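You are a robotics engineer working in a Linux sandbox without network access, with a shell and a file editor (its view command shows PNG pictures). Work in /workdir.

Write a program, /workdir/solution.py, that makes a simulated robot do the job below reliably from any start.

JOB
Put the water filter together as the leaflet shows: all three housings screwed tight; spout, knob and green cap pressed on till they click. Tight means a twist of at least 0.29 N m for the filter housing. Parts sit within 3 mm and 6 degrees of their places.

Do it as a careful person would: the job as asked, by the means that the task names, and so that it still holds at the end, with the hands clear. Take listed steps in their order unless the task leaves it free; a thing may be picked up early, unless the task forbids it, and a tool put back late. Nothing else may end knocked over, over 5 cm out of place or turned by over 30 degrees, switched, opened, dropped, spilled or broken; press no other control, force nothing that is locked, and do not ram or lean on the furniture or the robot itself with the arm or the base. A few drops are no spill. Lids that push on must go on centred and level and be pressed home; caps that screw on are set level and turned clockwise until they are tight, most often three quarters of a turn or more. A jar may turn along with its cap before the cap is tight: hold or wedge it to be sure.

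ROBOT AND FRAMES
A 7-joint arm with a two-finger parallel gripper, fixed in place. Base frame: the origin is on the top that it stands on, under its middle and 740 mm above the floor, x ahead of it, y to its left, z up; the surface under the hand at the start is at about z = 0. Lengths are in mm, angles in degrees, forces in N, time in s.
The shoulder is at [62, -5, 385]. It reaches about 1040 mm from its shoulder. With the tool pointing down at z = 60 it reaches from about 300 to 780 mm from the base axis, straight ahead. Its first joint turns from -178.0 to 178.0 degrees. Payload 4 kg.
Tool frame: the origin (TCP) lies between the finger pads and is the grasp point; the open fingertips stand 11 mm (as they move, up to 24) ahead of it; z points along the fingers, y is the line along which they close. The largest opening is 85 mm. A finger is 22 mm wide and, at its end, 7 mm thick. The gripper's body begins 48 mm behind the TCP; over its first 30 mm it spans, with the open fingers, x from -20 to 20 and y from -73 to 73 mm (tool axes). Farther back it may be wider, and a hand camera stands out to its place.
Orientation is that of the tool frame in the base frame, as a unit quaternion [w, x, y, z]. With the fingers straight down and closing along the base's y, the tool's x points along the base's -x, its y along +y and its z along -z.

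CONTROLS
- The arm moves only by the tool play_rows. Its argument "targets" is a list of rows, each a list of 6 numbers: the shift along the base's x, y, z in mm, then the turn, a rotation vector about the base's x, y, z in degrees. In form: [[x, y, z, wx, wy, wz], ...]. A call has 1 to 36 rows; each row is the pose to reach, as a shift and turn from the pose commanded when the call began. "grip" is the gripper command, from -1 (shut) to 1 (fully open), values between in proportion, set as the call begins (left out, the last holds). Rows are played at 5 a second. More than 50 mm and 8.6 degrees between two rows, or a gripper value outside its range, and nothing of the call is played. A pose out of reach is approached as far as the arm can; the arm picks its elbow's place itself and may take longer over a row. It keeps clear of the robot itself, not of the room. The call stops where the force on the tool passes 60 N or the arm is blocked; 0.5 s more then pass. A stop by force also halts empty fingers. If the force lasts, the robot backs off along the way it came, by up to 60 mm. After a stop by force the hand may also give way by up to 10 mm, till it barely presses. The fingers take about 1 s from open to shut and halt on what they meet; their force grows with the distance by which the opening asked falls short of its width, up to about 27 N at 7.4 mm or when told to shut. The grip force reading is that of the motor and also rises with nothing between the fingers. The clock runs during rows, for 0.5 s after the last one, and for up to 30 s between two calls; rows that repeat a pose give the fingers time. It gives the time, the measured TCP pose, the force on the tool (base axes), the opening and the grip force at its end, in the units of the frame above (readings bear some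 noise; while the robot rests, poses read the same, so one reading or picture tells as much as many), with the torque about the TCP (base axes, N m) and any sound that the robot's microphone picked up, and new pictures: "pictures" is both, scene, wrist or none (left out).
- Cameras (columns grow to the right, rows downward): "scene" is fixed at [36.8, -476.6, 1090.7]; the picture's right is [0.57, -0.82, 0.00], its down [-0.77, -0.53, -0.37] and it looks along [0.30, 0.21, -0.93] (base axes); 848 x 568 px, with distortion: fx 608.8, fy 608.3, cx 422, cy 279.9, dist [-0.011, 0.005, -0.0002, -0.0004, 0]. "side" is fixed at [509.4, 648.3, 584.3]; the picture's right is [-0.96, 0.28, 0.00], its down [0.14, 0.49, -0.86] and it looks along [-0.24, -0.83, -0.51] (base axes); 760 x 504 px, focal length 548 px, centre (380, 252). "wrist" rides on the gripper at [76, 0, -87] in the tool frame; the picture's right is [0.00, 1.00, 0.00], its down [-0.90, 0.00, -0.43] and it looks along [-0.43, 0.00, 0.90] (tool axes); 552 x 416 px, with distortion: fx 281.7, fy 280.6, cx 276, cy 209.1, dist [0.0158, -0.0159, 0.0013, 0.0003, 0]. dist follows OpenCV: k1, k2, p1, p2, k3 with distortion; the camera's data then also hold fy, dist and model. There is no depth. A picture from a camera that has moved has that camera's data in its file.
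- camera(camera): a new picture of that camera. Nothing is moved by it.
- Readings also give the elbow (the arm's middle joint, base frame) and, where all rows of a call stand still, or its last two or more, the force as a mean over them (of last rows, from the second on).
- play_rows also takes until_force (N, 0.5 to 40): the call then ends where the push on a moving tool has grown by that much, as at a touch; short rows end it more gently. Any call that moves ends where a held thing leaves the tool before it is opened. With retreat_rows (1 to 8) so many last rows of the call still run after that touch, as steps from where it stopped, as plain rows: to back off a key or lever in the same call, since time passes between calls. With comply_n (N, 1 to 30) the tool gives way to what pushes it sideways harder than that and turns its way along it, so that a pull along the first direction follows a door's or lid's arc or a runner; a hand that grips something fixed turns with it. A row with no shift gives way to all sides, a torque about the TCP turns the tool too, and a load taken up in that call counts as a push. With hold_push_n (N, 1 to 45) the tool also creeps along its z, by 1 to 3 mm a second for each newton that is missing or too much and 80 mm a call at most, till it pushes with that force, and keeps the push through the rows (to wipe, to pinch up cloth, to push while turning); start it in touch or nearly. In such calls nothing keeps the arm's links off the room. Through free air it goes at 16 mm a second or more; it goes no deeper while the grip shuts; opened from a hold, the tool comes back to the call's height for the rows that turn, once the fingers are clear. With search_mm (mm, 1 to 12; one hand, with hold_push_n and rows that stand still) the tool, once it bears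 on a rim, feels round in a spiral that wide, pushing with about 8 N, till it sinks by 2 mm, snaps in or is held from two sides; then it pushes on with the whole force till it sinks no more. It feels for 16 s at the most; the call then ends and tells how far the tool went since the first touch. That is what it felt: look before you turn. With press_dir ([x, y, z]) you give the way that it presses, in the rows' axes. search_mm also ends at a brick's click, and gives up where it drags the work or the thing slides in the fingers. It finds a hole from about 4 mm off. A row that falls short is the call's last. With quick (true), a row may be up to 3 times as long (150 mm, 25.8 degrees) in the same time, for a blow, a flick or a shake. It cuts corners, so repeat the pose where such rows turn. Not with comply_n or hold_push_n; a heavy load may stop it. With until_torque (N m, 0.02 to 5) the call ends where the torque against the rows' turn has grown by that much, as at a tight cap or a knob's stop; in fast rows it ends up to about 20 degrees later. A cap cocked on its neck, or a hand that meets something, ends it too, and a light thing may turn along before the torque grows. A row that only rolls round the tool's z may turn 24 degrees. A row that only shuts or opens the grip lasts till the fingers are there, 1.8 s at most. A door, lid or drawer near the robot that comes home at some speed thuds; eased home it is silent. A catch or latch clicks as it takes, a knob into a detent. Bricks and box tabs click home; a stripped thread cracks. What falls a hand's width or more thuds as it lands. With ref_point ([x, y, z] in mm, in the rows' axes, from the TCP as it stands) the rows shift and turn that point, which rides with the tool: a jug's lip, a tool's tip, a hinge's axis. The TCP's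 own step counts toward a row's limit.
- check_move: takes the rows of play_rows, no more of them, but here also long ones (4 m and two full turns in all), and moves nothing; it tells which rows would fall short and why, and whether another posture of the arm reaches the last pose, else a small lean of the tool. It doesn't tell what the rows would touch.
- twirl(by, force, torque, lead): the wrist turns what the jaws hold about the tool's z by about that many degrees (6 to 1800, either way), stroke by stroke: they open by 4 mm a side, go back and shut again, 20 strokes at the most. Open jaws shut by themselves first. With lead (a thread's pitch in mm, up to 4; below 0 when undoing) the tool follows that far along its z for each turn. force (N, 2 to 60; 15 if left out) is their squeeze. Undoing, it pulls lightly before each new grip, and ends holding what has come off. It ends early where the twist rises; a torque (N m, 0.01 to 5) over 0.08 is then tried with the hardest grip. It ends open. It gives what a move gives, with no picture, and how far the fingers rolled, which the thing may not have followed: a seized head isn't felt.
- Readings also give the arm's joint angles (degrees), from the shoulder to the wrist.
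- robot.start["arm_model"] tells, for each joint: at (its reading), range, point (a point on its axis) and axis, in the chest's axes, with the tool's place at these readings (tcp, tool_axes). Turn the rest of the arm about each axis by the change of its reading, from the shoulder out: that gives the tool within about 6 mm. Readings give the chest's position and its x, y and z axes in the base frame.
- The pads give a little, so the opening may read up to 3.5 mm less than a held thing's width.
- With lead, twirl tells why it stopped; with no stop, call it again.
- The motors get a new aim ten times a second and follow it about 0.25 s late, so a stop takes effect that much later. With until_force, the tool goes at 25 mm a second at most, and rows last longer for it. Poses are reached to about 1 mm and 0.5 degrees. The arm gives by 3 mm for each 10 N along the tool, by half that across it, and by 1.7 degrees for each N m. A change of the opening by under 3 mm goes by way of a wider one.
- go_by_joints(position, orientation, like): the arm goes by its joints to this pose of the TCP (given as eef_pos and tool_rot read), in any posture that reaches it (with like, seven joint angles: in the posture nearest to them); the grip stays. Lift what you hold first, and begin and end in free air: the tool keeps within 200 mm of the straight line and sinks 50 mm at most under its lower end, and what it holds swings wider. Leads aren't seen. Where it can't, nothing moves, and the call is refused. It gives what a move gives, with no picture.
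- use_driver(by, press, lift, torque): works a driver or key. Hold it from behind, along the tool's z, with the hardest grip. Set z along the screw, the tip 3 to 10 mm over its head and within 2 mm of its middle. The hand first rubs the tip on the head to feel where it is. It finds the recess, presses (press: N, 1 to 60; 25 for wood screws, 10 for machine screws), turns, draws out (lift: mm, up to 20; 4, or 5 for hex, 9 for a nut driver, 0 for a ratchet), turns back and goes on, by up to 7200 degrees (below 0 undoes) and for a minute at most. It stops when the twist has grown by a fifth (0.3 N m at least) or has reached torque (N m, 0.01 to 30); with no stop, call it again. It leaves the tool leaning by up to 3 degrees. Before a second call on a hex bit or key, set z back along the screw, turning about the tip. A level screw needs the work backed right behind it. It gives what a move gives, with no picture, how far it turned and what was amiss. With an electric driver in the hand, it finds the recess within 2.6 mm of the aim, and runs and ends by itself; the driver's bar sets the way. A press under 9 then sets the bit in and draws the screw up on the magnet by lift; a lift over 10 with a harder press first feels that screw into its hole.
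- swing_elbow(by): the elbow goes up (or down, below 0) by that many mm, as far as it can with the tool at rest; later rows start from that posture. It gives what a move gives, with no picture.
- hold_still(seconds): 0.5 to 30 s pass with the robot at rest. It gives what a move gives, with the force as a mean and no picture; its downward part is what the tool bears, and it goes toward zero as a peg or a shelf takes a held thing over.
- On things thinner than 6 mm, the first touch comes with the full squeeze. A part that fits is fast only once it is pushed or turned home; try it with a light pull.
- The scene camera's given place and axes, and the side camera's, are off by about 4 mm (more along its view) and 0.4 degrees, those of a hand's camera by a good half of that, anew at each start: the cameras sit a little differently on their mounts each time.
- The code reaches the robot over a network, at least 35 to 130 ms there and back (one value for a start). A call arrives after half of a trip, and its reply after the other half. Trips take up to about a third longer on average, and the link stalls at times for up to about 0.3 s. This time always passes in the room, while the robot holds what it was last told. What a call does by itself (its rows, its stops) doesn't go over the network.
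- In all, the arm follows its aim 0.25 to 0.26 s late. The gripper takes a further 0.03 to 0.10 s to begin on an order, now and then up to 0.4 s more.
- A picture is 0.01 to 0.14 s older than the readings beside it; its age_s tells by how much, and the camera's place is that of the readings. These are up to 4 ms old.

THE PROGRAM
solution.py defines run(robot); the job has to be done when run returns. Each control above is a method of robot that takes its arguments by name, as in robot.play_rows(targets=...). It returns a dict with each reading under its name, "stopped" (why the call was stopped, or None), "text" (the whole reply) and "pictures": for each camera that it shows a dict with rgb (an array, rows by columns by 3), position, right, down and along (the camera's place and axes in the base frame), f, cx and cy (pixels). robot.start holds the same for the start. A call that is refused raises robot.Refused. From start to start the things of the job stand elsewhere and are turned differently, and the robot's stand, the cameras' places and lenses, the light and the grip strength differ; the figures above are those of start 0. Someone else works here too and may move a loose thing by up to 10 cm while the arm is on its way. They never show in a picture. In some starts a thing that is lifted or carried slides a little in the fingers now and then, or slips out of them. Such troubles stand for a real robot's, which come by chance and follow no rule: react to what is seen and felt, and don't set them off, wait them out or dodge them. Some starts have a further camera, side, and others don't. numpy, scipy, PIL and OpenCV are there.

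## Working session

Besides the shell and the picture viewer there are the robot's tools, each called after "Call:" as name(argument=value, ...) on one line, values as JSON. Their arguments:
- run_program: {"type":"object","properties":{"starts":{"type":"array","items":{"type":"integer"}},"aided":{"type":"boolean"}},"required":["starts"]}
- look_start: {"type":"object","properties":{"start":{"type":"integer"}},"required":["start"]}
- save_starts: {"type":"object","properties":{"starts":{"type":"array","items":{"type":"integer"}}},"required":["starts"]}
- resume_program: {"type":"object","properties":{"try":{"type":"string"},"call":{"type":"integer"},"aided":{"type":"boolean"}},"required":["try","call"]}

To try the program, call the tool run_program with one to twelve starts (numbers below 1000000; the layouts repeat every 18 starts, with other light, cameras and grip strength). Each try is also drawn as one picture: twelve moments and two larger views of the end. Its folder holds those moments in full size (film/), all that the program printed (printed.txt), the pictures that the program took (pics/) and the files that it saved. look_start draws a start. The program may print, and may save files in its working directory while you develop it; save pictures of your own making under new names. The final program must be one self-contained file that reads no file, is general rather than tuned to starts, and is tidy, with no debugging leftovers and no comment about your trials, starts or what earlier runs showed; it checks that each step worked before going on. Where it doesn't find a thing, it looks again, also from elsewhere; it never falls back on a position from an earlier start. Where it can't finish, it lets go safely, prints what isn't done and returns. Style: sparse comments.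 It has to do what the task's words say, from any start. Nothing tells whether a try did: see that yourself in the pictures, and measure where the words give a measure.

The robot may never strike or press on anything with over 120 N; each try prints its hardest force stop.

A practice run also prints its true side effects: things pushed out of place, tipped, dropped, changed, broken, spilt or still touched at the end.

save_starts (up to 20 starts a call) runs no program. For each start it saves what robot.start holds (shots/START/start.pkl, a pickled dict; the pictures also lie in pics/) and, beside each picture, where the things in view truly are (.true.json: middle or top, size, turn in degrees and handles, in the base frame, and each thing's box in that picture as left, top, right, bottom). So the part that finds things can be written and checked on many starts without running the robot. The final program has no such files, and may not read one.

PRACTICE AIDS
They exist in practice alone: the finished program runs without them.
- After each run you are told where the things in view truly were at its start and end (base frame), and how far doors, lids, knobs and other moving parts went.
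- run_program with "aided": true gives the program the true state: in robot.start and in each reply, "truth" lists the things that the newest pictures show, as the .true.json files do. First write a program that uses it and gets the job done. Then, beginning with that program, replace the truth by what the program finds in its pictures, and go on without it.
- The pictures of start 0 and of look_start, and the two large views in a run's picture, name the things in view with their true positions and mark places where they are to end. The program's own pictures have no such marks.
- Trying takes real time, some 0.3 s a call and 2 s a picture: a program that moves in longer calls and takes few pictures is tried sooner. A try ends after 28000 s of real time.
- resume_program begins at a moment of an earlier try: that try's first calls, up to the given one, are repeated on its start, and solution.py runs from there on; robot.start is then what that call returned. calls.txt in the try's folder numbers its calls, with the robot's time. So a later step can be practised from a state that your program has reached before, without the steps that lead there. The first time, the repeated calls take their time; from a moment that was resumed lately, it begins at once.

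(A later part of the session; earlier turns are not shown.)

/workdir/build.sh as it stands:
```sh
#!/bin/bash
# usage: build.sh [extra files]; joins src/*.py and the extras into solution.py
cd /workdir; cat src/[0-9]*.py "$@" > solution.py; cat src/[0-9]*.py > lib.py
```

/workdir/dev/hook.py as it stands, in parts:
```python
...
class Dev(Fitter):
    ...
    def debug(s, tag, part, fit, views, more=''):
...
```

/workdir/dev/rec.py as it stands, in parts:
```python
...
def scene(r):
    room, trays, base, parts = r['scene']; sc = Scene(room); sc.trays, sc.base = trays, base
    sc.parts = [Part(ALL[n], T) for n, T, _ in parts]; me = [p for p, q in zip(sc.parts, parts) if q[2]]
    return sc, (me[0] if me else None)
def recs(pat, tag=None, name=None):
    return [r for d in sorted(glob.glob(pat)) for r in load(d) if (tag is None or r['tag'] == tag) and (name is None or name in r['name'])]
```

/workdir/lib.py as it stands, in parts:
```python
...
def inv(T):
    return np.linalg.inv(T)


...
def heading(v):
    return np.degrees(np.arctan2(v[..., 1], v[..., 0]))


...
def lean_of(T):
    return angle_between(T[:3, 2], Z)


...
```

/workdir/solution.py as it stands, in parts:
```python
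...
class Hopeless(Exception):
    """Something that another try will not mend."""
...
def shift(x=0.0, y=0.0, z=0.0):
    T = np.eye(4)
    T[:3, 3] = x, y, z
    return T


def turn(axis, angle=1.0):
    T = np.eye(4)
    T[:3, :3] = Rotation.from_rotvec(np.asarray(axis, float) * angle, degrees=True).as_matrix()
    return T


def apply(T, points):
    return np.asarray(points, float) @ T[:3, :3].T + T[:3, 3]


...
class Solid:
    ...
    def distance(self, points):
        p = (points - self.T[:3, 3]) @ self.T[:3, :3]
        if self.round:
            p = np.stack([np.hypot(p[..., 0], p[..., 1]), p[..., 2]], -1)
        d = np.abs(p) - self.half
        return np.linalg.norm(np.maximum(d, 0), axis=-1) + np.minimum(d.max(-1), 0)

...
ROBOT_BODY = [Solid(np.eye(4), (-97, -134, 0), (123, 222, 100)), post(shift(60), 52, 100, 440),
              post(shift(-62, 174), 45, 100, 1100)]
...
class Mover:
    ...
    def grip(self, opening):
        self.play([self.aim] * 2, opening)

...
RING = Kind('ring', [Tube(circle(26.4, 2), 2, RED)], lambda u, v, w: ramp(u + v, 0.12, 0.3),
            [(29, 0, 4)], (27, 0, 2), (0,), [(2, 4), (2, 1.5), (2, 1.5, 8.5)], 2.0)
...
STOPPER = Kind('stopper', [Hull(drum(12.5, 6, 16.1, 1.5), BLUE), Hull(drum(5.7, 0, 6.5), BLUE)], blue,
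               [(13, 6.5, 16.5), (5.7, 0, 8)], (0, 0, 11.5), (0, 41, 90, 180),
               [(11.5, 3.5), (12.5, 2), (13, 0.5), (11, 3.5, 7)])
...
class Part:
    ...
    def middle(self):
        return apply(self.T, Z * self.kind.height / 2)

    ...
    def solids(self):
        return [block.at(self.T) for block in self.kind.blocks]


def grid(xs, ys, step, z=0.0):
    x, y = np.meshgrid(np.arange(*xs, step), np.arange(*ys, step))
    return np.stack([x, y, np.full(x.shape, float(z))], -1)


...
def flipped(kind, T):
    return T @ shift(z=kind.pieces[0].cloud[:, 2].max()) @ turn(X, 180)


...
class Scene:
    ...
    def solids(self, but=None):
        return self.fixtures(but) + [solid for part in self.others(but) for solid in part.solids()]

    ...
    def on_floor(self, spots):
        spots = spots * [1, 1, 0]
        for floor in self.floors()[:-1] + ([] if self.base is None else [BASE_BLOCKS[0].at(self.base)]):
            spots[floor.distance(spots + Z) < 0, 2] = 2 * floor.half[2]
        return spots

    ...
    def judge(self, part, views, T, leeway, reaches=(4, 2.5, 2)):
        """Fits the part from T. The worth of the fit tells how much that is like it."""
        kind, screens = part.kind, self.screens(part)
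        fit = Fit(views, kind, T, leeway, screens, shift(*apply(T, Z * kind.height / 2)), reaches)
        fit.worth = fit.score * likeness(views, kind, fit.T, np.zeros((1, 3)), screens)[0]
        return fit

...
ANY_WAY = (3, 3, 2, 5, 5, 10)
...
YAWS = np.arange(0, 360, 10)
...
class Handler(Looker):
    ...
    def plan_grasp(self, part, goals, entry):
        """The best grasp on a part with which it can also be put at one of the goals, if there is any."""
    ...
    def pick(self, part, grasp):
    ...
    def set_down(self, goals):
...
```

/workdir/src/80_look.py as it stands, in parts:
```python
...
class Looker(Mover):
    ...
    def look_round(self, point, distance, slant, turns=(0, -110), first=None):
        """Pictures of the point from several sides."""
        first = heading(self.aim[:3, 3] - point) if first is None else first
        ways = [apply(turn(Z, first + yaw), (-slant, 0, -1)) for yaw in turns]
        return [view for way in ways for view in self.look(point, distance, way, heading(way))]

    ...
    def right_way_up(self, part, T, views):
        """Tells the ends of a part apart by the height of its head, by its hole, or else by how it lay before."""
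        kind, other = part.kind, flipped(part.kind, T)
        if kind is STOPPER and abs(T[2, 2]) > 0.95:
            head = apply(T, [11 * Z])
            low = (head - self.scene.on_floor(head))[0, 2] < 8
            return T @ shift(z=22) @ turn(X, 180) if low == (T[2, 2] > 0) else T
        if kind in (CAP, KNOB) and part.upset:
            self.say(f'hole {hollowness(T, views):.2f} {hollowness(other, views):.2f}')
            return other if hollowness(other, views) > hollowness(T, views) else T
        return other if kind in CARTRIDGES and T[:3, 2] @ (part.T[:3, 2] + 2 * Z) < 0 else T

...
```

```bash
cd /workdir && cut -c1-190 runs/035_start1809/log.txt | grep -v "^   held\|^   base\|lowered" | head -150; echo; cut -c1-190 runs/035_start1802/log.txt | grep "stopper\|STEP" | head -30
```

```text
survey 55.0 mount [-2.7  0.9  1.6] [ 0.06  0.27 -0.12] bias [-0.5 -0.6 -0.2] missing []
   inspect stopper [25, 29, 31, 33] score 0.77 seen 2.2 p [0.3 2.2 0.  0.  0.  0. ] lean 0 worth 0.74  err [0.2 0.7 0.2] true tilt 0
   33 106.3 MOVE stopper from lean 0 to 90 cost 147 gap 85.3 F [-0.6  0.4  0. ] 
   hover stopper [37] score 0.83 seen 0.8 p [-0.8 -1.   0.   0.   0.   0. ] lean 0  err [-0.6 -0.3  0.2] true tilt 0
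   41 120.6 shut gap 26.2 F [ 0.  -0.1 -0.1] 
   inspect stopper [53, 55, 57, 59] score 0.71 seen 3.7 p [ -0.2  -0.8   0.9   0.3  -0.5 -10.2] lean 90 worth 0.56  err [0.2 0.4 0.9] true tilt 90
STEP None
   59 178.8 MOVE stopper from lean 90 to 180 cost 158 gap 34.2 F [ 0.7  0.7 -0.4] 
   hover stopper [63] score 0.78 seen 1.0 p [-0.7  0.2  0.   0.   0.  -0.1] lean 90  err [-0.5  0.5  0.9] true tilt 90
   67 195.9 shut gap 26.0 F [-0.2 -0.2  1.6] 
   inspect stopper [79, 82, 84, 86] score 0.89 seen 2.6 p [ 0.3 -0.4 -0.6  0.2 -0.7 -5. ] lean 1 worth 0.85  err [ 0.3  0.4 -4.4] true tilt 180
STEP True
   86 247.3 DRAG stopper [-43.  12.   0.] cost 1 gap 34.2 F [ 0.9 -0.6  0.8] 
STEP True
   again stopper [101, 103] score 0.88 seen 1.0 p [-0.3 -0.3  0.   0.   0.   0. ] lean 0 worth 0.80  err [0.5 0.8 0.2] true tilt 180
   inspect stopper [105, 107, 109, 111] score 0.84 seen 2.5 p [-0.1 -0.2 -4.3  1.3 -0.4 -4.4] lean 1 worth 0.81  err [ 0.4  0.6 -4.1] true tilt 180
STEP None
   inspect vent cap [116, 123, 125, 127] score 0.95 seen 4.0 p [0.8 3.  0.  0.  0.  0. ] lean 0 worth 0.91  err [0.5 1.1 0.2] true tilt 0
   127 362.6 MOVE vent cap from lean 0 to 90 cost 112 gap 85.2 F [ 0.5  0.2 -0.1] 
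   hover vent cap [130] score 0.92 seen 1.0 p [ 0.9 -0.3  0.   0.   0.   0. ] lean 0  err [1.4 0.8 0.2] true tilt 0
   137 381.6 shut gap 17.7 F [0.  0.2 0.4] 
   inspect vent cap [147, 149, 151, 153] score 0.94 seen 4.0 p [-0.7  1.7  0.8 -0.8 -1.2 -9.6] lean 89 worth 0.91  err [0.4 0.9 0.8] true tilt 90
   153 429.0 hole 0.15 0.73 gap 26.5 F [ 0.5 -0.1 -0.5] 
STEP None
   153 429.0 DRAG vent cap [-43.  12.   0.] cost 1 gap 26.5 F [ 0.5 -0.1 -0.5] 
STEP True
   again vent cap [168, 170] score 0.84 seen 2.0 p [ 1.6 -0.   0.   0.   0.   0. ] lean 0 worth 0.76  err [0.8 0.3 0.2] true tilt 180
   inspect vent cap [172, 174, 176, 178] score 0.93 seen 4.0 p [-0.2  0.4  1.  -0.2 -0.1 -0.7] lean 0 worth 0.89  err [0.6 0.7 1.2] true tilt 180
   178 514.3 hole 0.42 0.92 gap 85.3 F [ 0.   0.3 -0.4] 
STEP None
   inspect knob [180, 183, 187, 190] score 0.84 seen 4.0 p [ 1.2  0.2  1.   0.  -0.8 -4.1] lean 1 worth 0.73  err [0.3 0.9 1. ] true tilt 0
   190 541.9 MOVE knob from lean 1 to 90 cost 94 gap 85.3 F [-0.9  0.1  0.5] 
   hover knob [194] score 0.54 seen 1.0 p [0.6 0.1 0.  0.  0.  0. ] lean 1  err [0.9 1.  1. ] true tilt 0
   199 560.3 shut gap 25.6 F [-0. -0.  0.] 
   inspect knob [210, 212, 214, 217] score 0.70 seen 4.0 p [  1.4  -0.7   1.3 -13.  -11.4   2.4] lean 95 worth 0.62  err [0.9 0.4 1.4] true tilt 90
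   217 612.6 hole -0.00 0.63 gap 34.0 F [-0.2  0.3 -0.2] 
STEP None
   217 612.6 DRAG knob [-43.  12.   0.] cost 2 gap 34.0 F [-0.2  0.3 -0.2] 
STEP True
   again knob [231, 234] score 0.92 seen 2.0 p [-0.1  0.3 -0.5  3.9  4.2  4.7] lean 96 worth 0.79  err [ 1.4  0.1 -0.5] true tilt 90
   inspect knob [236, 239, 241, 243] score 0.62 seen 4.0 p [ 0.7 -1.4 -0.3 -2.9 -1.4 -6.6] lean 93 worth 0.55  err [-0.6  1.1 -0.3] true tilt 90
   243 697.8 hole 0.60 0.01 gap 85.3 F [-0.7  0.3 -0.4] 
STEP None
   inspect sediment cartridge [248, 250, 252, 256] score 0.88 seen 4.0 p [-0.3 -0.3  1.4 -0.1  0.   6.9] lean 0 worth 0.75  err [0.3 0.6 1.4] true tilt 0
   256 739.7 MOVE sediment cartridge from lean 0 to 90 cost 94 gap 85.3 F [ 0.  -0.6 -0.2] 
   hover sediment cartridge [260] score 0.95 seen 1.0 p [ 0.3 -0.2  0.   0.   0.   0. ] lean 0  err [0.6 0.4 1.4] true tilt 0
   264 756.4 shut gap 35.8 F [-0.1 -0.2  0.4] 
   inspect sediment cartridge [281, 283, 286, 288] score 0.77 seen 3.6 p [ 0.2  1.1  0.6  1.  -1.5  3.6] lean 90 worth 0.57  err [1.1 0.1 1.1] true tilt 90
STEP None
   288 825.5 DRAG sediment cartridge [-43. -12.   0.] cost 2 gap 43.0 F [-0.4  0.1  0.1] 
STEP True
   again sediment cartridge [301, 303] score 0.93 seen 2.0 p [-2.3  2.3  0.3  1.3 -3.2 -2.6] lean 89 worth 0.84  err [-0.2  1.   0.8] true tilt 90
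   inspect sediment cartridge [305, 307, 309, 312] score 0.83 seen 4.0 p [-2.  -1.4  0.2 -3.   4.5 -2.6] lean 90 worth 0.76  err [0.3 0.9 0.7] true tilt 90
STEP None
   312 916.2 MOVE ring from lean 0 to 0 cost 52 gap 85.1 F [-1.3  0.1  0.1] 
   hover ring [316] score 0.80 seen 1.0 p [-0.1  0.2  0.   0.   0.   0. ] lean 0  err [ 0.5  1.1 -0. ] true tilt 0
   320 932.7 shut gap 57.7 F [-0. -0. -0.] 
   inspect ring [330, 332, 335, 338] score 0.97 seen 4.0 p [-0.8  1.2 -2.5  0.3 -0.  -1.3] lean 0 worth 0.94  err [0.  1.3 1.5] true tilt 0
STEP True
   338 979.0 DRAG ring [12. 43.  0.] cost 25 gap 66.7 F [ 0.1 -0.4 -0.5] 
STEP True
   again ring [351, 353] score 1.00 seen 2.0 p [-1.1 -0.8 -2.8  0.5 -0.3 -1.9] lean 1 worth 0.91  err [0.5 0.9 1.2] true tilt 0
   inspect ring [355, 357, 360, 365] score 0.94 seen 4.0 p [ 0.2  0.7  1.4  0.4  0.2 -1.6] lean 0 worth 0.90  err [0.8 0.7 1.4] true tilt 0
STEP None
VENT CAP 365 1059.4
   365 1059.4 MOVE vent cap from lean 180 to 90 cost 206 gap 85.3 F [ 0.2  0.4 -0.3] 
   hover vent cap [372] score 0.87 seen 1.0 p [ 0.8 -0.1  0.   0.   0.   0. ] lean 180  err [1.4 0.5 1.5] true tilt 180
   377 1083.2 shut gap 16.7 F [ 0.1 -0.   0.1] 
   inspect vent cap [389, 391, 393, 395] score 0.83 seen 4.0 p [-1.3  0.8  0.4  0.1  3.  -0.8] lean 93 worth 0.79  err [0.5 0.6 0.4] true tilt 86
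   395 1135.2 hole 0.11 0.79 gap 25.5 F [-0.5 -0.1  0. ] 
VENT CAP 395 1135.2
   395 1135.2 MOVE vent cap from lean 87 to 0 cost 111 gap 25.5 F [-0.5 -0.1  0. ] 
   hover vent cap [399] score 0.92 seen 1.0 p [ 0.  -0.1  0.   0.   0.  -0. ] lean 87  err [0.8 0.4 0.4] true tilt 86
   406 1156.5 shut gap 17.9 F [-0.1 -0.1 -0. ] 
   411 1164.2 SLID [-3.1 -1.  -0.6] gap 17.9 F [-0.3  0.9  0.3] 
   inspect vent cap [418, 420, 422, 424] score 0.97 seen 4.0 p [0.7 2.1 0.  0.  0.  0. ] lean 0 worth 0.93  err [-0.   1.1  0.2] true tilt 0
   424 1187.8 hole 0.42 0.10 gap 25.5 F [-0.9  1.1  0.2] 
VENT CAP 424 1187.8
   hover vent cap [427] score 0.97 seen 1.0 p [ 0.2 -0.   0.   0.   0.   0. ] lean 0  err [0.2 1.  0.2] true tilt 0
   433 1204.9 shut gap 17.7 F [0.2 0.1 0.1] 
   ~ 441 play_rows stopped in row 8: the force on the tool changed by as much as was asked; the commanded pose now lies on the row's line, as far along as the tool got snap
   seated vent cap [444] score 0.96 seen 1.0 p [-0.3 -0.3 -0.3  0.   0.   0. ] lean 0  err [ 0.3  1.  -0. ] true tilt 0
KNOB 444 1224.6
   444 1224.6 MOVE knob from lean 93 to 0 cost 118 gap 26.3 F [0.2 0.  0.4] 
   hover knob [450] score 0.71 seen 1.0 p [ 1.3 -0.9  0.   0.   0.  -2.6] lean 93  err [ 0.7  0.1 -0.3] true tilt 90
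   456 1248.2 shut gap 25.7 F [ 0.   0.1 -0.1] 
   inspect knob [467, 469, 474, 477] score 0.84 seen 4.0 p [ 0.7 -1.8  0.   0.   0.   0. ] lean 0 worth 0.73  err [0.4 0.7 0. ] true tilt 0
   477 1296.7 hole 0.42 0.17 gap 34.3 F [0.4 0.1 0.8] 
KNOB 477 1296.7
   hover knob [481] score 0.86 seen 1.0 p [ 0.3 -0.2  0.   0.   0.   0. ] lean 0  err [0.7 0.5 0. ] true tilt 0
   487 1315.5 shut gap 25.8 F [0.1 0.1 0.1] 
   ~ 496 play_rows stopped in row 8: it sank and bears again, or is held from two sides; the commanded pose is now the measured one snap
   496 1335.4 felt: [-0.2 -0.7  0.4] gap 25.8 F [ 1.4 -1.4  3.8] stop
   seated knob [500] score 0.89 seen 1.0 p [-0.6 -0.3  1.1  0.   0.   0. ] lean 0  err [0.9 0.4 0.1] true tilt 0
RING 500 1341.0
   hover ring [504] score 0.96 seen 1.0 p [ 0.4 -0.6  0.   0.   0.   0. ] lean 0  err [1.2 0.1 1.4] true tilt 0
   510 1359.6 shut gap 57.7 F [-0.2 -0.1  2.3] 
   ~ 511 play_rows stopped in row 3: the held thing left the tool; the commanded pose is now the measured one 
Trying again, as a part slipped out of the fingers.
RING 513 1364.7
   again ring [520, 522] score 1.00 seen 2.0 p [-0.2  1.5 -2.9  0.4 -0.2 -2.2] lean 0 worth 0.91  err [0.  1.  1.1] true tilt 0
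   inspect ring [524, 526, 531, 534] score 0.99 seen 4.0 p [-0.2  0.7 -6.4  0.1 -0.1 -7.3] lean 0 worth 0.95  err [-0.2  0.7  1.6] true tilt 0
RING 534 1432.7
   hover ring [537] score 0.95 seen 1.0 p [ 0.5 -0.4  0.   0.   0.   0. ] lean 0  err [0.3 0.3 1.6] true tilt 0
   545 1454.2 shut gap 57.1 F [-0.6  0.   3. ] 
   ~ 546 play_rows stopped in row 3: the held thing left the tool; the commanded pose is now the measured one 
Trying again, as a part slipped out of the fingers.
RING 548 1459.3
   again ring [555, 557] score 1.00 seen 2.0 p [-0.5  2.3 -2.8  0.8 -0.8 -5.6] lean 1 worth 0.91  err [-0.1  1.2  1.2] true tilt 0
   inspect ring [559, 561, 566, 569] score 0.98 seen 4.0 p [ -0.    0.8  -6.5  -0.   -0.  -10.8] lean 0 worth 0.94  err [-0.2  1.   1.5] true tilt 0
RING 569 1527.7
   hover ring [572] score 0.96 seen 1.0 p [ 0.5 -0.2  0.   0.   0.   0. ] lean 0  err [0.3 0.8 1.5] true tilt 0
   578 1543.1 shut gap 57.5 F [0.1 0.2 2.6] 
   ~ 579 play_rows stopped in row 3: the held thing left the tool; the commanded pose is now the measured one 
Trying again, as a part slipped out of the fingers.
RING 581 1548.2
   again ring [588, 590] score 1.00 seen 2.0 p [-0.3  1.5  0.8  0.4  0.4 -3.6] lean 1 worth 0.91  err [0.3 1.4 0.8] true tilt 0
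   inspect ring [592, 594, 599, 602] score 0.92 seen 4.0 p [ 0.1 -1.4 -2.5  0.2 -0.  -5. ] lean 0 worth 0.88  err [0.3 1.1 1.5] true tilt 0
RING 602 1615.3
   hover ring [605] score 0.97 seen 1.0 p [ 0.3 -0.   0.   0.   0.   0. ] lean 0  err [0.7 1.  1.5] true tilt 0
   611 1631.2 shut gap 57.2 F [-0.4 -0.3  3. ] 
   ~ 612 play_rows stopped in row 3: the held thing left the tool; the commanded pose is now the measured one 
Trying again, as a part slipped out of the fingers.
RING 614 1636.5
   again ring [621, 623] score 1.00 seen 2.0 p [ 0.6 -0.9 -3.1  0.5 -0.2 -2.6] lean 1 worth 0.91  err [0.6 1.1 0.9] true tilt 0
   inspect ring [625, 627, 632, 635] score 0.96 seen 4.0 p [ 0.1 -3.2 -2.5  0.1  0.1 -5.9] lean 0 worth 0.93  err [0.6 1.  1.5] true tilt 0
RING 635 1704.4
   hover ring [638] score 0.97 seen 1.0 p [ 0.3 -0.3  0.   0.   0.   0. ] lean 0  err [0.9 0.7 1.5] true tilt 0
   645 1723.0 shut gap 57.4 F [-0.9 -0.4  2.9] 
   ~ 646 play_rows stopped in row 3: the held thing left the tool; the commanded pose is now the measured one 
Trying again, as a part slipped out of the fingers.
RING 648 1728.1
   again ring [655, 657] score 1.00 seen 2.0 p [ 0.1 -0.7 -3.4  0.4  0.1 -2.6] lean 0 worth 0.91  err [-0.2  1.6  0.6] true tilt 0
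   inspect ring [659, 661, 666, 669] score 0.96 seen 4.0 p [ 0.1  0.7 -6.5  0.  -0.  -6.3] lean 0 worth 0.92  err [-0.1  1.3  1.5] true tilt 0
RING 669 1796.2
   hover ring [672] score 0.95 seen 1.0 p [ 0.5 -0.3  0.   0.   0.   0. ] lean 0  err [0.4 1.  1.5] true tilt 0
   679 1814.3 shut gap 57.5 F [-0.2 -0.4  3.3] 
   ~ 680 play_rows stopped in row 3: the held thing left the tool; the commanded pose is now the measured one 
Trying again, as a part slipped out of the fingers.
RING 682 1819.4
   again ring [689, 691] score 1.00 seen 2.0 p [ 1.8 -1.  -6.2  0.6 -0.3 -0.2] lean 1 worth 0.91  err [-0.1  0.6  1.8] true tilt 0
   inspect ring [693, 695, 698, 701] score 0.98 seen 4.0 p [  0.3   0.8  -6.3  -0.    0.2 -10.2] lean 0 worth 0.94  err [0.2 0.5 1.7] true tilt 0
RING 701 1886.3
   hover ring [704] score 0.97 seen 1.0 p [ 0.4 -0.5  0.   0.   0.   0. ] lean 0  err [ 0.6 -0.   1.7] true tilt 0
   ~ 713 play_rows stopped in row 2: the held thing left the tool; the commanded pose is now the measured one 
Trying again, as a part slipped out of the fingers.
   ~ 714 play_rows stopped in row 3: the held thing left the tool; the commanded pose is now the measured one 
Trying again, as a part slipped out of the fingers.
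RING 715 1914.5
   again ring [722, 724] score 1.00 seen 2.0 p [ 1.1 -1.1  0.6  0.2 -0.1 -3.9] lean 0 worth 0.91  err [-0.3  0.9  0.6] true tilt 0

   inspect stopper [26, 29, 31, 35] score 0.82 seen 2.5 p [2.2 2.1 0.  0.  0.  0. ] lean 0 worth 0.79  err [-0.4 -0.2  0.2] true tilt 0
   35 120.2 MOVE stopper from lean 0 to 90 cost 228 gap 85.4 F [-0.3 -0.3  0.1] 
   hover stopper [41] score 0.98 seen 0.7 p [ 0.8 -0.1  0.   0.   0.   0. ] lean 0  err [ 0.4 -0.2  0.2] true tilt 0
   held stopper [52] score 0.83 seen 0.7 p [ 0.9 -0.3 -0.5  0.   0.   0. ] lean 90 same 0.44 err [ 2.3 -0.6  1.4] true tilt 90
   held stopper [54] score 0.82 seen 0.7 p [ 0.3 -0.1 -0.4  0.   0.   0. ] lean 90 same 0.84 err [ 3.1 -0.5  1.2] true tilt 90
   inspect stopper [59, 62, 64, 66] score 0.71 seen 3.7 p [ 0.8 -2.2  0.3  0.1 -1.1 13.3] lean 89 worth 0.62  err [-0.2 -0.6  0.3] true tilt 90
STEP None
   66 181.3 MOVE stopper from lean 89 to 180 cost 156 gap 34.3 F [-0.4  0.5 -0.1] 
   hover stopper [70] score 0.83 seen 1.0 p [-0.4 -0.4  0.   0.   0.   0.5] lean 89  err [-0.6 -1.   0.3] true tilt 90
   held stopper [81] score 0.65 seen 1.0 p [ 1.6 -0.2  0.5  0.   0.   0. ] lean 180 same 0.27 err [-0.3 -0.3  1. ] true tilt 179
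   inspect stopper [87, 89, 91, 93] score 0.81 seen 2.5 p [-1.   0.1  1.2  0.1 -0.7 -3.8] lean 1 worth 0.78  err [ 0.3  0.  -5. ] true tilt 180
STEP True
   93 246.9 DRAG stopper [-43.  12.   0.] cost 1 gap 34.5 F [-0.2 -0.8 -0.2] 
STEP True
   again stopper [106, 108] score 0.80 seen 1.0 p [-0.2  0.   0.   0.   0.   0. ] lean 0 worth 0.73  err [ 0.6 -0.4  0.2] true tilt 180
   inspect stopper [110, 112, 114, 116] score 0.85 seen 2.7 p [-0.4 -0.4 -5.1  0.   0.2  2.1] lean 0 worth 0.82  err [ 0.2 -0.7 -4.9] true tilt 180
STEP None
STEP None
STEP True
STEP None
STEP None
STEP True
STEP None
STEP None
STEP True
STEP None
STEP True
STEP True
STEP None
   571 1485.0 MOVE stopper from lean 180 to 90 cost 156 gap 42.6 F [ 0.2 -0.4 -0.9] 
```

```bash
cd /workdir && cut -c1-190 runs/035_start1809/log.txt | grep -n -A14 "^RING" | grep -v "again\|inspect" | sed -n 1,20p; echo ...; cut -c1-190 runs/035_start1809/log.txt | awk '/^RING 715/,0' | head -70; sed -n '503,513p' runs/035_start1809/calls.txt | cut -c1-300; cat dev/flat.py; cat dev/flatlog.py
```

```text
132:RING 500 1341.0
133-   hover ring [504] score 0.96 seen 1.0 p [ 0.4 -0.6  0.   0.   0.   0. ] lean 0  err [1.2 0.1 1.4] true tilt 0
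134-   509 1358.4 lowered 3: [ 0.1 -0.1 -1.5] gap 62.9 F [-0.1 -0.6  0.4] stop
135-   510 1359.6 shut gap 57.7 F [-0.2 -0.1  2.3] 
136-   ~ 511 play_rows stopped in row 3: the held thing left the tool; the commanded pose is now the measured one 
138:RING 513 1364.7
139-   base base [516, 518] score 0.99 seen 2.0 p [-0.1  0.1  0.   0.   0.  -0. ] lean 0 
142:RING 534 1432.7
143-   hover ring [537] score 0.95 seen 1.0 p [ 0.5 -0.4  0.   0.   0.   0. ] lean 0  err [0.3 0.3 1.6] true tilt 0
144-   544 1453.0 lowered 3: [-0.1  0.5 -1.7] gap 62.7 F [-0.2 -0.8  0.3] stop
145-   545 1454.2 shut gap 57.1 F [-0.6  0.   3. ] 
146-   ~ 546 play_rows stopped in row 3: the held thing left the tool; the commanded pose is now the measured one 
148:RING 548 1459.3
149-   base base [551, 553] score 0.97 seen 2.0 p [-0. -0.  0.  0.  0. -0.] lean 0 
152:RING 569 1527.7
153-   hover ring [572] score 0.96 seen 1.0 p [ 0.5 -0.2  0.   0.   0.   0. ] lean 0  err [0.3 0.8 1.5] true tilt 0
154-   577 1542.0 lowered 3: [ 0.  -0.2 -1.5] gap 62.5 F [-0.2  0.3  0.6] stop
155-   578 1543.1 shut gap 57.5 F [0.1 0.2 2.6] 
156-   ~ 579 play_rows stopped in row 3: the held thing left the tool; the commanded pose is now the measured one 
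158:RING 581 1548.2
...
RING 715 1914.5
   base base [718, 720] score 0.99 seen 2.0 p [0.2 0.  0.  0.  0.  0. ] lean 0 
   again ring [722, 724] score 1.00 seen 2.0 p [ 1.1 -1.1  0.6  0.2 -0.1 -3.9] lean 0 worth 0.91  err [-0.3  0.9  0.6] true tilt 0
   inspect ring [726, 728, 733, 736] score 0.98 seen 4.0 p [ 0.1 -5.2 -6.3 -0.2  0.  -1.1] lean 0 worth 0.94  err [-0.3  0.7  1.7] true tilt 0
RING 736 1982.5
   hover ring [740] score 0.96 seen 1.0 p [ 0.7 -0.6  0.   0.   0.   0. ] lean 0  err [0.4 0.2 1.7] true tilt 0
   746 2000.1 lowered 3: [ 0.7 -0.2 -2. ] gap 63.0 F [0.  1.1 0.3] stop
   747 2001.8 shut gap 63.0 F [-0.6 -0.6  3.7] 
Trying again, as the ring was missed.
RING 749 2004.5
   base base [752, 754] score 0.99 seen 2.0 p [0. 0. 0. 0. 0. 0.] lean 0 
   again ring [756, 758] score 1.00 seen 2.0 p [ 0.7 -1.1 -3.   0.2 -0.3 -2.3] lean 0 worth 0.91  err [0.1 1.1 1. ] true tilt 0
   inspect ring [760, 762, 765, 768] score 0.95 seen 4.0 p [-0.  -3.2 -2.6 -0.1  0.1 -5.9] lean 0 worth 0.92  err [0.  0.9 1.4] true tilt 0
RING 768 2070.5
   hover ring [771] score 0.92 seen 1.0 p [ 0.4 -0.2  0.   0.   0.   0. ] lean 0  err [0.4 0.7 1.4] true tilt 0
   776 2085.2 lowered 3: [ 0.8 -0.5 -1.5] gap 62.6 F [ 0.7 -0.4  0. ] stop
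   777 2086.3 shut gap 57.4 F [0.4 0.5 2.4] 
   ~ 778 play_rows stopped in row 3: the held thing left the tool; the commanded pose is now the measured one 
Trying again, as a part slipped out of the fingers.
RING 780 2091.5
   base base [783, 785] score 0.99 seen 2.0 p [-0.1 -0.1  0.   0.   0.  -0. ] lean 0 
   again ring [787, 789] score 1.00 seen 2.0 p [-0.2  1.2 -2.5  0.3 -0.6  2.8] lean 1 worth 0.91  err [-0.2  0.9  1.5] true tilt 0
   inspect ring [791, 793, 796, 799] score 0.94 seen 4.0 p [-1.8  0.9 -6.5  0.1  0.  -8. ] lean 0 worth 0.90  err [0.  0.8 1.5] true tilt 0
RING 799 2158.0
   hover ring [802] score 0.97 seen 1.0 p [ 0.2 -0.4  0.   0.   0.   0. ] lean 0  err [0.2 0.4 1.5] true tilt 0
   807 2173.0 lowered 3: [ 0.1 -0.2 -1.5] gap 62.8 F [0.1 0.4 1.6] stop
   808 2174.2 shut gap 56.8 F [-1.8 -0.5  3.2] 
   held ring [812] score 0.88 seen 1.0 p [-0.5 -0.3  0.8  0.1  2.6  0. ] lean 1 same 0.81 err [1.  0.7 0.7] true tilt 0
   base base [812] score 0.77 seen 0.6 p [-0.1  0.5  0.   0.   0.   0.1] lean 0 
   815 2188.4 lowered 3: [0.5 0.  0.7] gap 56.8 F [ 0.  -0.2  0.2] 
   seated ring [818] score 0.83 seen 0.4 p [ 0.6  0.1  0.6 -0.2 -0.2  0. ] lean 0  err [0.4 0.5 0.6] true tilt 0
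SEDIMENT CARTRIDGE 818 2190.9
   818 2190.9 MOVE sediment cartridge from lean 90 to 0 cost 99 gap 66.5 F [-0.8 -0.7  0.7] 
   hover sediment cartridge [825] score 0.76 seen 1.0 p [ 0.1 -0.4  0.   0.   0.  -0. ] lean 90  err [0.4 0.4 0.7] true tilt 90
   832 2224.6 shut gap 35.5 F [ 0.2 -0.2  0.5] 
   held sediment cartridge [838] score 0.89 seen 0.8 p [ 0.4  0.   0.4 -0.1  4.7  0. ] lean 1 same 0.87 err [0.3 1.1 1.2] true tilt 1
   839 2252.8 lowered 3: [-0.2  0.2  1.8] gap 35.5 F [ 0.6 -0.4  0.5] stop
   inspect sediment cartridge [847, 849, 851, 853] score 0.81 seen 4.0 p [-0.6  0.3 -0.5 -0.3 -0.5  5.2] lean 0 worth 0.70  err [0.6 0.7 1.3] true tilt 0
SEDIMENT CARTRIDGE 853 2283.8
   hover sediment cartridge [856] score 0.85 seen 1.0 p [ 0.1 -0.4  0.   0.   0.   0. ] lean 0  err [0.7 0.3 1.3] true tilt 0
   863 2308.9 shut gap 35.2 F [-0.2  0.   0.4] 
   held sediment cartridge [867] score 0.87 seen 0.8 p [ 0.5  0.   0.1 -0.3  5.2  0. ] lean 1 same 0.78 err [0.5 0.4 1. ] true tilt 0
   base base [867] score 0.96 seen 0.8 p [0.2 0.6 0.  0.  0.  0.1] lean 0 
   869 2324.4 lowered 3: [-0.5 -0.6  2. ] gap 35.2 F [-0.3 -0.4  0.1] stop
   870 2326.4 lowered 10: [-0.5 -0.1  1.8] gap 35.2 F [-0.4  0.4  1.6] stop
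   seated sediment cartridge [873] score 0.91 seen 0.8 p [-0.1  0.8  1.5  0.   0.   0. ] lean 0  err [0.4 1.2 1.5] true tilt 0
STOPPER 873 2328.7
   873 2328.7 MOVE ring from lean 0 to 0 cost 29 gap 43.0 F [-0.2 -0.9 -0.8] 
   hover ring [878] score 0.97 seen 1.0 p [ 0.2 -0.7  0.   0.   0.   0. ] lean 0  err [ 0.3  0.2 -0. ] true tilt 0
   882 2345.7 shut gap 57.2 F [-0.  -0.1  0.2] 
   held ring [887] score 0.80 seen 1.0 p [ 0.1 -0.1 -0.4  0.5 -0.   0. ] lean 0 same 0.70 err [-0.2  0.6  0.3] true tilt 3
   888 2357.2 lowered 3: [-0.4 -0.2  0.6] gap 57.2 F [-0.2 -0.5  1. ] stop
   inspect ring [893, 896, 898, 901] score 0.96 seen 4.0 p [ -0.4   0.7   0.7   0.2   0.3 -15.2] lean 0 worth 0.92  err [-0.3  0.8  1.3] true tilt 0
STOPPER 901 2385.8
   901 2385.8 DRAG stopper [-39.  22.   0.] cost 1 gap 65.9 F [-0.3  0.7  0.3] 
   907 2403.6 lowered 3: [ 0.2  0.6 -3.8] gap 0.0 F [0.9 1.1 0.3] stop
STOPPER 909 2408.5
   base base [913, 915] score 0.96 seen 1.8 p [ 0.   0.3  0.   0.   0.  -0. ] lean 0 
   again stopper [918, 920] score 0.93 seen 1.0 p [ 0.6 -1.  -2.  -0.  -1.2 -0.9] lean 40 worth 0.84  err [-0.8  1.  -0.1] true tilt 180
   inspect stopper [922, 924, 926, 928] score 0.84 seen 2.7 p [-0.1 -0.1 -0.9  0.2  0.6  0.2] lean 1 worth 0.81  err [ 0.7  0.6 -4.6] true tilt 180
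STOPPER 928 2460.4
   928 2460.4 DRAG stopper [-32.  32.   0.] cost 2 gap 85.2 F [-0.4 -0.1 -0.6] 
   932 2477.9 lowered 3: [ 0.2  0.5 -3.3] gap 0.0 F [-0.3 -0.6  0.6] stop
STOPPER 934 2482.8
   base base [938, 940] score 0.96 seen 1.8 p [-0.1 -0.1  0.   0.   0.  -0. ] lean 0 
   again stopper [943, 945] score 0.80 seen 1.0 p [ 1.4 -0.2  0.   0.   0.   0. ] lean 0 worth 0.73  err [1.3 1.2 0.2] true tilt 180
   inspect stopper [947, 949, 951, 953] score 0.86 seen 2.6 p [-0.6 -0.5 -4.6 -0.2  0.2  1.4] lean 0 worth 0.82  err [ 0.6  0.7 -4.3] true tilt 180
STOPPER 953 2539.6
   953 2539.6 DRAG stopper [-32.  32.   0.] cost 2 gap 85.2 F [ 0.7 -0.3 -0.1] 
   957 2555.6 lowered 3: [-0.2 -0.1 -3.5] gap 0.0 F [ 0.1 -0.1  1. ] stop
503 1350.7 s go_by_joints
504 1350.8 s camera
505 1351.6 s play_rows
506 1352.9 s play_rows
507 1355.5 s play_rows
508 1356.6 s play_rows
509 1358.4 s play_rows
510 1359.6 s play_rows
511 1360.6 s play_rows
512 1363.2 s hold_still
513 1364.7 s play_rows

class Test(Dev):
    """moves a ring about on the floor"""
    def advance(s, seat):
        global SQ
        sc = s.scene; part = sc.parts[0]
        s.n = getattr(s, 'n', 0) + 1
        if s.n > 33: raise Hopeless('test over')
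        if part.lost: s.n -= .5; return s.look_for(part)
        k = 0; SQ = (1.5, 2.3)[int(s.n) % 2]
        spots = sc.on_floor(apply(sc.room, grid((-120, 230), (-500, 100), 15).reshape(-1, 3)))
        least = np.min([solid.distance(spots + 6 * Z) for solid in sc.solids(part) + ROBOT_BODY], 0)
        r = np.linalg.norm((spots - s.arm.foot)[:, :2], axis=1)
        RING.grips = [(2, 4), (2, 1.5)] if k < 2 else [(2, 4), (2, 1.5, 8.5)]
        spots = spots[(least > 45) & (spots[:, 2] < 20) & (r < 560) & (r > 330)]
        spot = spots[s.dice.integers(len(spots))]
        print('TRY v', SQ, 'r', round(np.linalg.norm((part.middle - s.arm.foot)[:2])), 'z', round(part.middle[2], 1))
        goals = np.array([shift(*spot) @ turn(Z, yaw) for yaw in YAWS])
        g = s.plan_grasp(part, goals, 15)
        if g and k > 1 and part.middle[2] < 10:
            real = s.ease; s.ease = lambda poses, *a: (lambda c, q: (c + 200 * (poses[:, 2, 2] < -0.97), q))(*real(poses, *a))
            g = s.plan_grasp(part, goals, 15); del s.ease
        if g: print('   tilt', round(180 - lean_of(g.T)), 'across', np.round(apply(g.hold, 2 * Z), 1))
        if not g: return print('   no way')
        s.pick(part, g); s.set_down(goals)
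    def inspect(s, part, perches=()):
        views = s.look_round(part.middle, 180, 0.75, (0, -90))
        fit = s.scene.judge(part, views, part.T, ANY_WAY, (10, 6, 3, 2))
        if fit.worth < .6: return super().inspect(part, perches)
        part.T, part.lost = fit.T, False; s.debug('inspect', part, fit, views); return True
    def look_for(s, part):
        s.grip(85)
        if not s.inspect(part): super().look_for(part)
import sys,re
for d in sys.argv[1:]:
    out=''; print(d)
    for l in open(d+'/log.txt'):
        l=re.sub(r'\s+',' ',l).strip()
        if l.startswith('TRY'): print(out); out=l[4:]
        elif l.startswith('tilt'): out+=' t'+l.split()[1]
        elif l.startswith('no way'): out+=' NOWAY'
        elif m:=re.search(r'lowered 3: \[(.*?)\]',l): out+=' low%s'%m[1].split()[-1]
        elif m:=re.search(r'shut gap (\S+) F \[(.*?)\]',l): out+=' gap%s F%s'%(m[1],m[2].split()[-1])
        elif 'SLID' in l: out+=' SLID'
        elif l.startswith('Trying'): out+=' !'+l[17:45]
    print(out)
```

```bash
cd /workdir && ls runs/035_start1809/pics | sed -n '1,400p' | grep -i "png" | awk 'NR%8==0' | tr '\n' ' '; cat dev/rec.py | head -40
```

```text
011_wrist.png 038_wrist.png 076_wrist.png 1018_wrist.png 1045_wrist.png 1069_wrist.png 1095_wrist.png 1126_wrist.png 1158_wrist.png 140_wrist.png 184_wrist.png 212_wrist.png 244_wrist.png 277_wrist.png 300_wrist.png 346_wrist.png 373_wrist.png 403_wrist.png 443_wrist.png 475_wrist.png 523_wrist.png 574_wrist.png 608_wrist.png 630_wrist.png 661_wrist.png from dev.data import *
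ALL = {k.name: k for k in KINDS.values()}
def load(d):
    calls = [l.split() for l in open(d + '/calls.txt')]
    cams = [int(c[0]) for c in calls if c[3] == 'camera']
    fs = sorted((f for f in glob.glob(d + '/pics/*.png') if not os.path.basename(f).startswith('000')), key=lambda f: int(os.path.basename(f).split('_')[0]))
    files = dict(zip(cams, fs)); R = pickle.load(open(d + '/records.pkl', 'rb'))
    for r in R: r['files'] = files; r['dir'] = d; r['kind'] = ALL.get(r['name'], BASE)
    return R
def views(r):
    out = []
    for n, T, gap, tool in r['views']:
        v = V(r['files'][n], gap, tool); v.T = T; v.gap = gap; out.append(v)
    return out
def scene(r):
    room, trays, base, parts = r['scene']; sc = Scene(room); sc.trays, sc.base = trays, base
    sc.parts = [Part(ALL[n], T) for n, T, _ in parts]; me = [p for p, q in zip(sc.parts, parts) if q[2]]
    return sc, (me[0] if me else None)
def recs(pat, tag=None, name=None):
    return [r for d in sorted(glob.glob(pat)) for r in load(d) if (tag is None or r['tag'] == tag) and (name is None or name in r['name'])]
```

```bash
cd /workdir && cat > dev/tmp1.py <<'E'
from dev.rec import *
for r in recs('runs/035_start1809','hover','ring'):
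    n,T,gap,tool=r['views'][0]
    print(n, 'tilt', round(180-lean_of(tool),1), 'yaw', round(heading(-tool[:3,0])), 'yz', round(tool[2,1],3), 'ring', np.round(r['T'][:3,3],1), 'tool', np.round(tool[:3,3],1), 'in tool', np.round((inv(tool)@r['T'])[:3,3],1))
E
python3 -m dev.tmp1; for d in runs/034_start*; do python3 -m dev.flatlog $d | cut -c1-110; done | head -80
```

```text
316 tilt 0.2 yaw 130 yz 0.002 ring [219.5 215.1  12. ] tool [219.6 214.3  52.5] in tool [-0.7 -0.5 40.5]
504 tilt 8.1 yaw 118 yz -0.001 ring [ 422.1 -116.9    1.4] tool [ 423.1 -118.1   41.7] in tool [ 4.2  0.3 40.1]
537 tilt 7.5 yaw 113 yz -0.001 ring [ 421.4 -116.7    1.6] tool [ 421.5 -118.7   42.1] in tool [ 3.4 -0.5 40.4]
572 tilt 7.5 yaw 119 yz 0.002 ring [ 421.3 -116.2    1.5] tool [ 422.2 -117.7   42.6] in tool [ 3.6 -0.1 40.9]
605 tilt 8.0 yaw 115 yz -0.003 ring [ 421.7 -116.     1.5] tool [ 422.7 -118.4   42.4] in tool [ 3.1 -0.  40.9]
638 tilt 7.7 yaw 114 yz -0.001 ring [ 421.9 -115.3    1.5] tool [ 422.1 -116.7   41.8] in tool [ 4.  -0.4 40. ]
672 tilt 7.6 yaw 113 yz 0.001 ring [ 422.4 -115.     1.5] tool [ 422.9 -116.3   42.4] in tool [ 4.  -0.1 40.8]
704 tilt 7.7 yaw 120 yz 0.002 ring [ 422.6 -114.     1.7] tool [ 423.4 -115.1   42.2] in tool [ 4.1  0.1 40.3]
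740 tilt 7.5 yaw 119 yz -0.001 ring [ 423.4 -113.8    1.7] tool [ 424.3 -115.3   42.7] in tool [ 3.6  0.1 40.9]
771 tilt 7.5 yaw 114 yz 0.005 ring [ 423.4 -113.3    1.4] tool [ 424.2 -115.4   42.6] in tool [ 3.2 -0.4 41.1]
802 tilt 7.4 yaw 112 yz -0.003 ring [ 424.2 -112.6    1.5] tool [ 425.1 -114.    41.7] in tool [ 3.6  0.5 40.1]
878 tilt 0.2 yaw -60 yz -0.0 ring [219.3 376.2  12. ] tool [218.4 376.4  52.2] in tool [-0.8  0.7 40.2]
runs/034_start1809

v 2.3 r 268 z 14.0 t0 gap57.5 F0.3 low0.1
v 1.5 r 437 z 6.8 t1 low-1.9 gap57.6 F2.2 low0.3
v 2.3 r 419 z 6.8 t1 low-2.1 gap57.2 F2.4 low-0.1
v 1.5 r 350 z 6.9 t0 low-2.3 gap57.8 F2.5 low-0.3
v 2.3 r 393 z 2.7 t1 low-2.1 gap57.5 F2.7 low-0.3
v 1.5 r 360 z 3.2 t0 low-2.5 gap57.9 F2.4 low-0.3
v 2.3 r 382 z 3.0 t1 low-2.3 gap58.0 F2.8 low-0.1
v 1.5 r 361 z 7.2 t1 low-2.6 gap58.0 F2.6 low-0.3
v 2.3 r 459 z 6.8 t1 low-2.4 gap57.7 F2.5 low-0.5
v 1.5 r 384 z 6.8 t1 low-1.9 gap57.9 F2. low-0.4
v 2.3 r 392 z 6.9 t1 low-2.4 gap57.6 F2.7 low0.
v 1.5 r 353 z 3.1 t0 low-2.6 gap58.0 F2.7 low-0.4
v 2.3 r 407 z 6.9 t1 low-2.5 gap57.4 F2.7 low-0.5
v 1.5 r 426 z 6.6 t1 low-2.2 gap57.8 F2.2 low-0.5
v 2.3 r 362 z 6.8 t1 low-2.4 gap57.6 F2.8 low-0.3
v 1.5 r 363 z 6.8 t1 low-2. gap57.0 F2.4 low-0.3
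v 2.3 r 384 z 3.6 t1 low-3.1 gap58.2 F2.3 low-0.5
v 1.5 r 341 z 7.0 t1 low-2.5 gap57.8 F2.3 low-0.2
v 2.3 r 383 z 3.0 t0 low-2.3 gap58.0 F3.2 low-0.2
v 1.5 r 352 z 7.1 t0 low-2.6 gap57.9 F2.9 low-0.1
v 2.3 r 404 z 3.1 t1 low-2.7 gap57.6 F2.6 low-0.1
v 1.5 r 372 z 7.0 t1 low-2.4 gap57.6 F2.3 low-0.2
v 2.3 r 353 z 2.9 t0 low-2.5 gap57.6 F2.9 low-0.4
v 1.5 r 339 z 6.7 t0 low-1.7 gap58.2 F2.8 !a move ended early: the held
v 2.3 r 407 z 3.1 t1 low-2.5 gap57.2 F4.1 low-0.2
v 1.5 r 379 z 2.7 t1 low-1.9 gap57.9 F2.6 low-0.5
v 2.3 r 414 z 7.0 t1 low-2.5 gap57.5 F2.7 low-0.4
v 1.5 r 361 z 3.4 t1 low-2.9 gap56.7 F3.3 !the ring was missed.
runs/034_start1832

v 2.3 r 635 z 14.0 t0 gap58.0 F0.1 SLID low2.7
v 1.5 r 514 z 3.2 t1 low-2.3 gap57.1 F2.1 low-0.2
v 2.3 r 513 z 3.2 t1 low-2.4 gap57.4 F3.4 low-0.1
v 1.5 r 453 z 2.7 t0 low-2.3 gap58.0 F2.4 low-0.4
v 2.3 r 403 z 2.9 t1 low-2.6 gap58.0 F3.1 low-0.2
v 1.5 r 411 z 3.0 t0 low-2.7 gap57.2 F2.8 low-0.2
v 2.3 r 333 z 3.0 t0 low-2.5 gap57.6 F2.8 low-0.3
v 1.5 r 344 z 3.0 t0 low-2.5 gap57.9 F3. low-0.1
v 2.3 r 341 z 2.9 t1 low-2.4 gap58.3 F2.7 SLID low1.3
v 1.5 r 374 z 2.7 t0 low-2.4 gap57.6 F2.8 low-0.4
v 2.3 r 512 z 3.1 t1 low-2.6 gap57.6 F2.3 low-0.1
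v 1.5 r 483 z 2.8 t1 low-2.1 gap57.5 F2.4 low3.6
v 2.3 r 484 z 3.3 t0 low-3. gap57.1 F3.3 low-0.1
v 1.5 r 464 z 3.6 t1 low-2.6 gap58.2 F2.8 low-0.3
v 2.3 r 469 z 3.2 t0 low-2.8 gap56.8 F3.5 low-0.1
v 1.5 r 544 z 2.7 t0 !the ring is not where it was
v 1.5 r 546 z 3.4 t1 low-3. gap57.5 F2. low-0.4
v 2.3 r 477 z 2.4 t0 low-2.1 gap56.8 F3.2 low-0.1
v 1.5 r 459 z 3.4 t0 low-2.8 gap57.3 F2. SLID low0.6
v 2.3 r 465 z 3.1 t1 low-2.7 gap58.0 F2.2 low-0.4
v 1.5 r 527 z 3.1 t1 low-2.5 gap57.9 F2.3 SLID low0.9
v 2.3 r 407 z 3.3 t1 low-2.6 gap58.1 F2.5 low-0.4
v 1.5 r 512 z 3.2 t0 low-3. gap57.8 F2.6 low-0.2
v 2.3 r 492 z 3.0 t1 low-2.4 gap57.7 F2.1 low-0.2
v 1.5 r 334 z 3.0 t1 low-2.5 gap57.9 F2.8 low-0.3
v 2.3 r 437 z 2.6 t0 low-2.5 gap57.5 F3. low-0.4
v 1.5 r 516 z 3.2 t1 low-2.7 gap57.9 F2.3 low-0.4
```

```bash
cd /workdir && python3 - <<'E'
from dev.ed import sub
sub('src/80_look.py','''        kind, other = part.kind, flipped(part.kind, T)
        if kind is STOPPER''','''        kind, other = part.kind, flipped(part.kind, T)
        if kind is RING:
            T = T if T[2, 2] > 0 else T @ shift(z=4) @ turn(X, 180)
            spot = self.scene.on_floor(T[None, :3, 3])[0]
            return shift(*spot) if lean_of(T) < 3 and T[2, 3] - spot[2] < 3 else T
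        if kind is STOPPER''')
E
cat > dev/flat.py <<'E'

class Test(Dev):
    """moves a ring about on the floor"""
    def advance(s, seat):
        sc = s.scene; part = sc.parts[0]
        s.n = getattr(s, 'n', 0) + 1
        if s.n > 19: raise Hopeless('test over')
        if part.lost: s.n -= .5; return s.look_for(part)
        want = (7, 14, 22, 29)[int(s.n) % 4]
        spots = sc.on_floor(apply(sc.room, grid((-120, 230), (-500, 100), 15).reshape(-1, 3)))
        least = np.min([solid.distance(spots + 6 * Z) for solid in sc.solids(part) + ROBOT_BODY], 0)
        r = np.linalg.norm((spots - s.arm.foot)[:, :2], axis=1)
        spots = spots[(least > 45) & (spots[:, 2] < 20) & (r < 560) & (r > 330)]
        spot = spots[s.dice.integers(len(spots))]
        print('TRY v', want, 'r', round(np.linalg.norm((part.middle - s.arm.foot)[:2])), 'z', round(part.middle[2], 1))
        goals = np.array([shift(*spot) @ turn(Z, yaw) for yaw in YAWS])
        g = s.plan_grasp(part, goals, 15)
        if g and part.middle[2] < 10:
            real = s.ease; s.ease = lambda poses, *a: (lambda c, q: (c + 200 * (poses[:, 2, 2] < -np.cos(np.radians(want))), q))(*real(poses, *a))
            g = s.plan_grasp(part, goals, 15); del s.ease
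        if g: print('   tilt', round(180 - lean_of(g.T)), 'across', np.round(apply(g.hold, 2 * Z), 1))
        if not g: return print('   no way')
        s.pick(part, g); s.set_down(goals)
    def inspect(s, part, perches=()):
        views = s.look_round(part.middle, 180, 0.75, (0, -90))
        fit = s.scene.judge(part, views, part.T, ANY_WAY, (10, 6, 3, 2))
        if fit.worth < .6: return super().inspect(part, perches)
        part.T, part.lost = s.right_way_up(part, fit.T, views), False; s.debug('inspect', part, fit, views); return True
    def look_for(s, part):
        s.grip(85)
        if not s.inspect(part): super().look_for(part)
E
./build.sh dev/hook.py dev/flat.py; python3 -m py_compile solution.py
```

```text
(no output)
```

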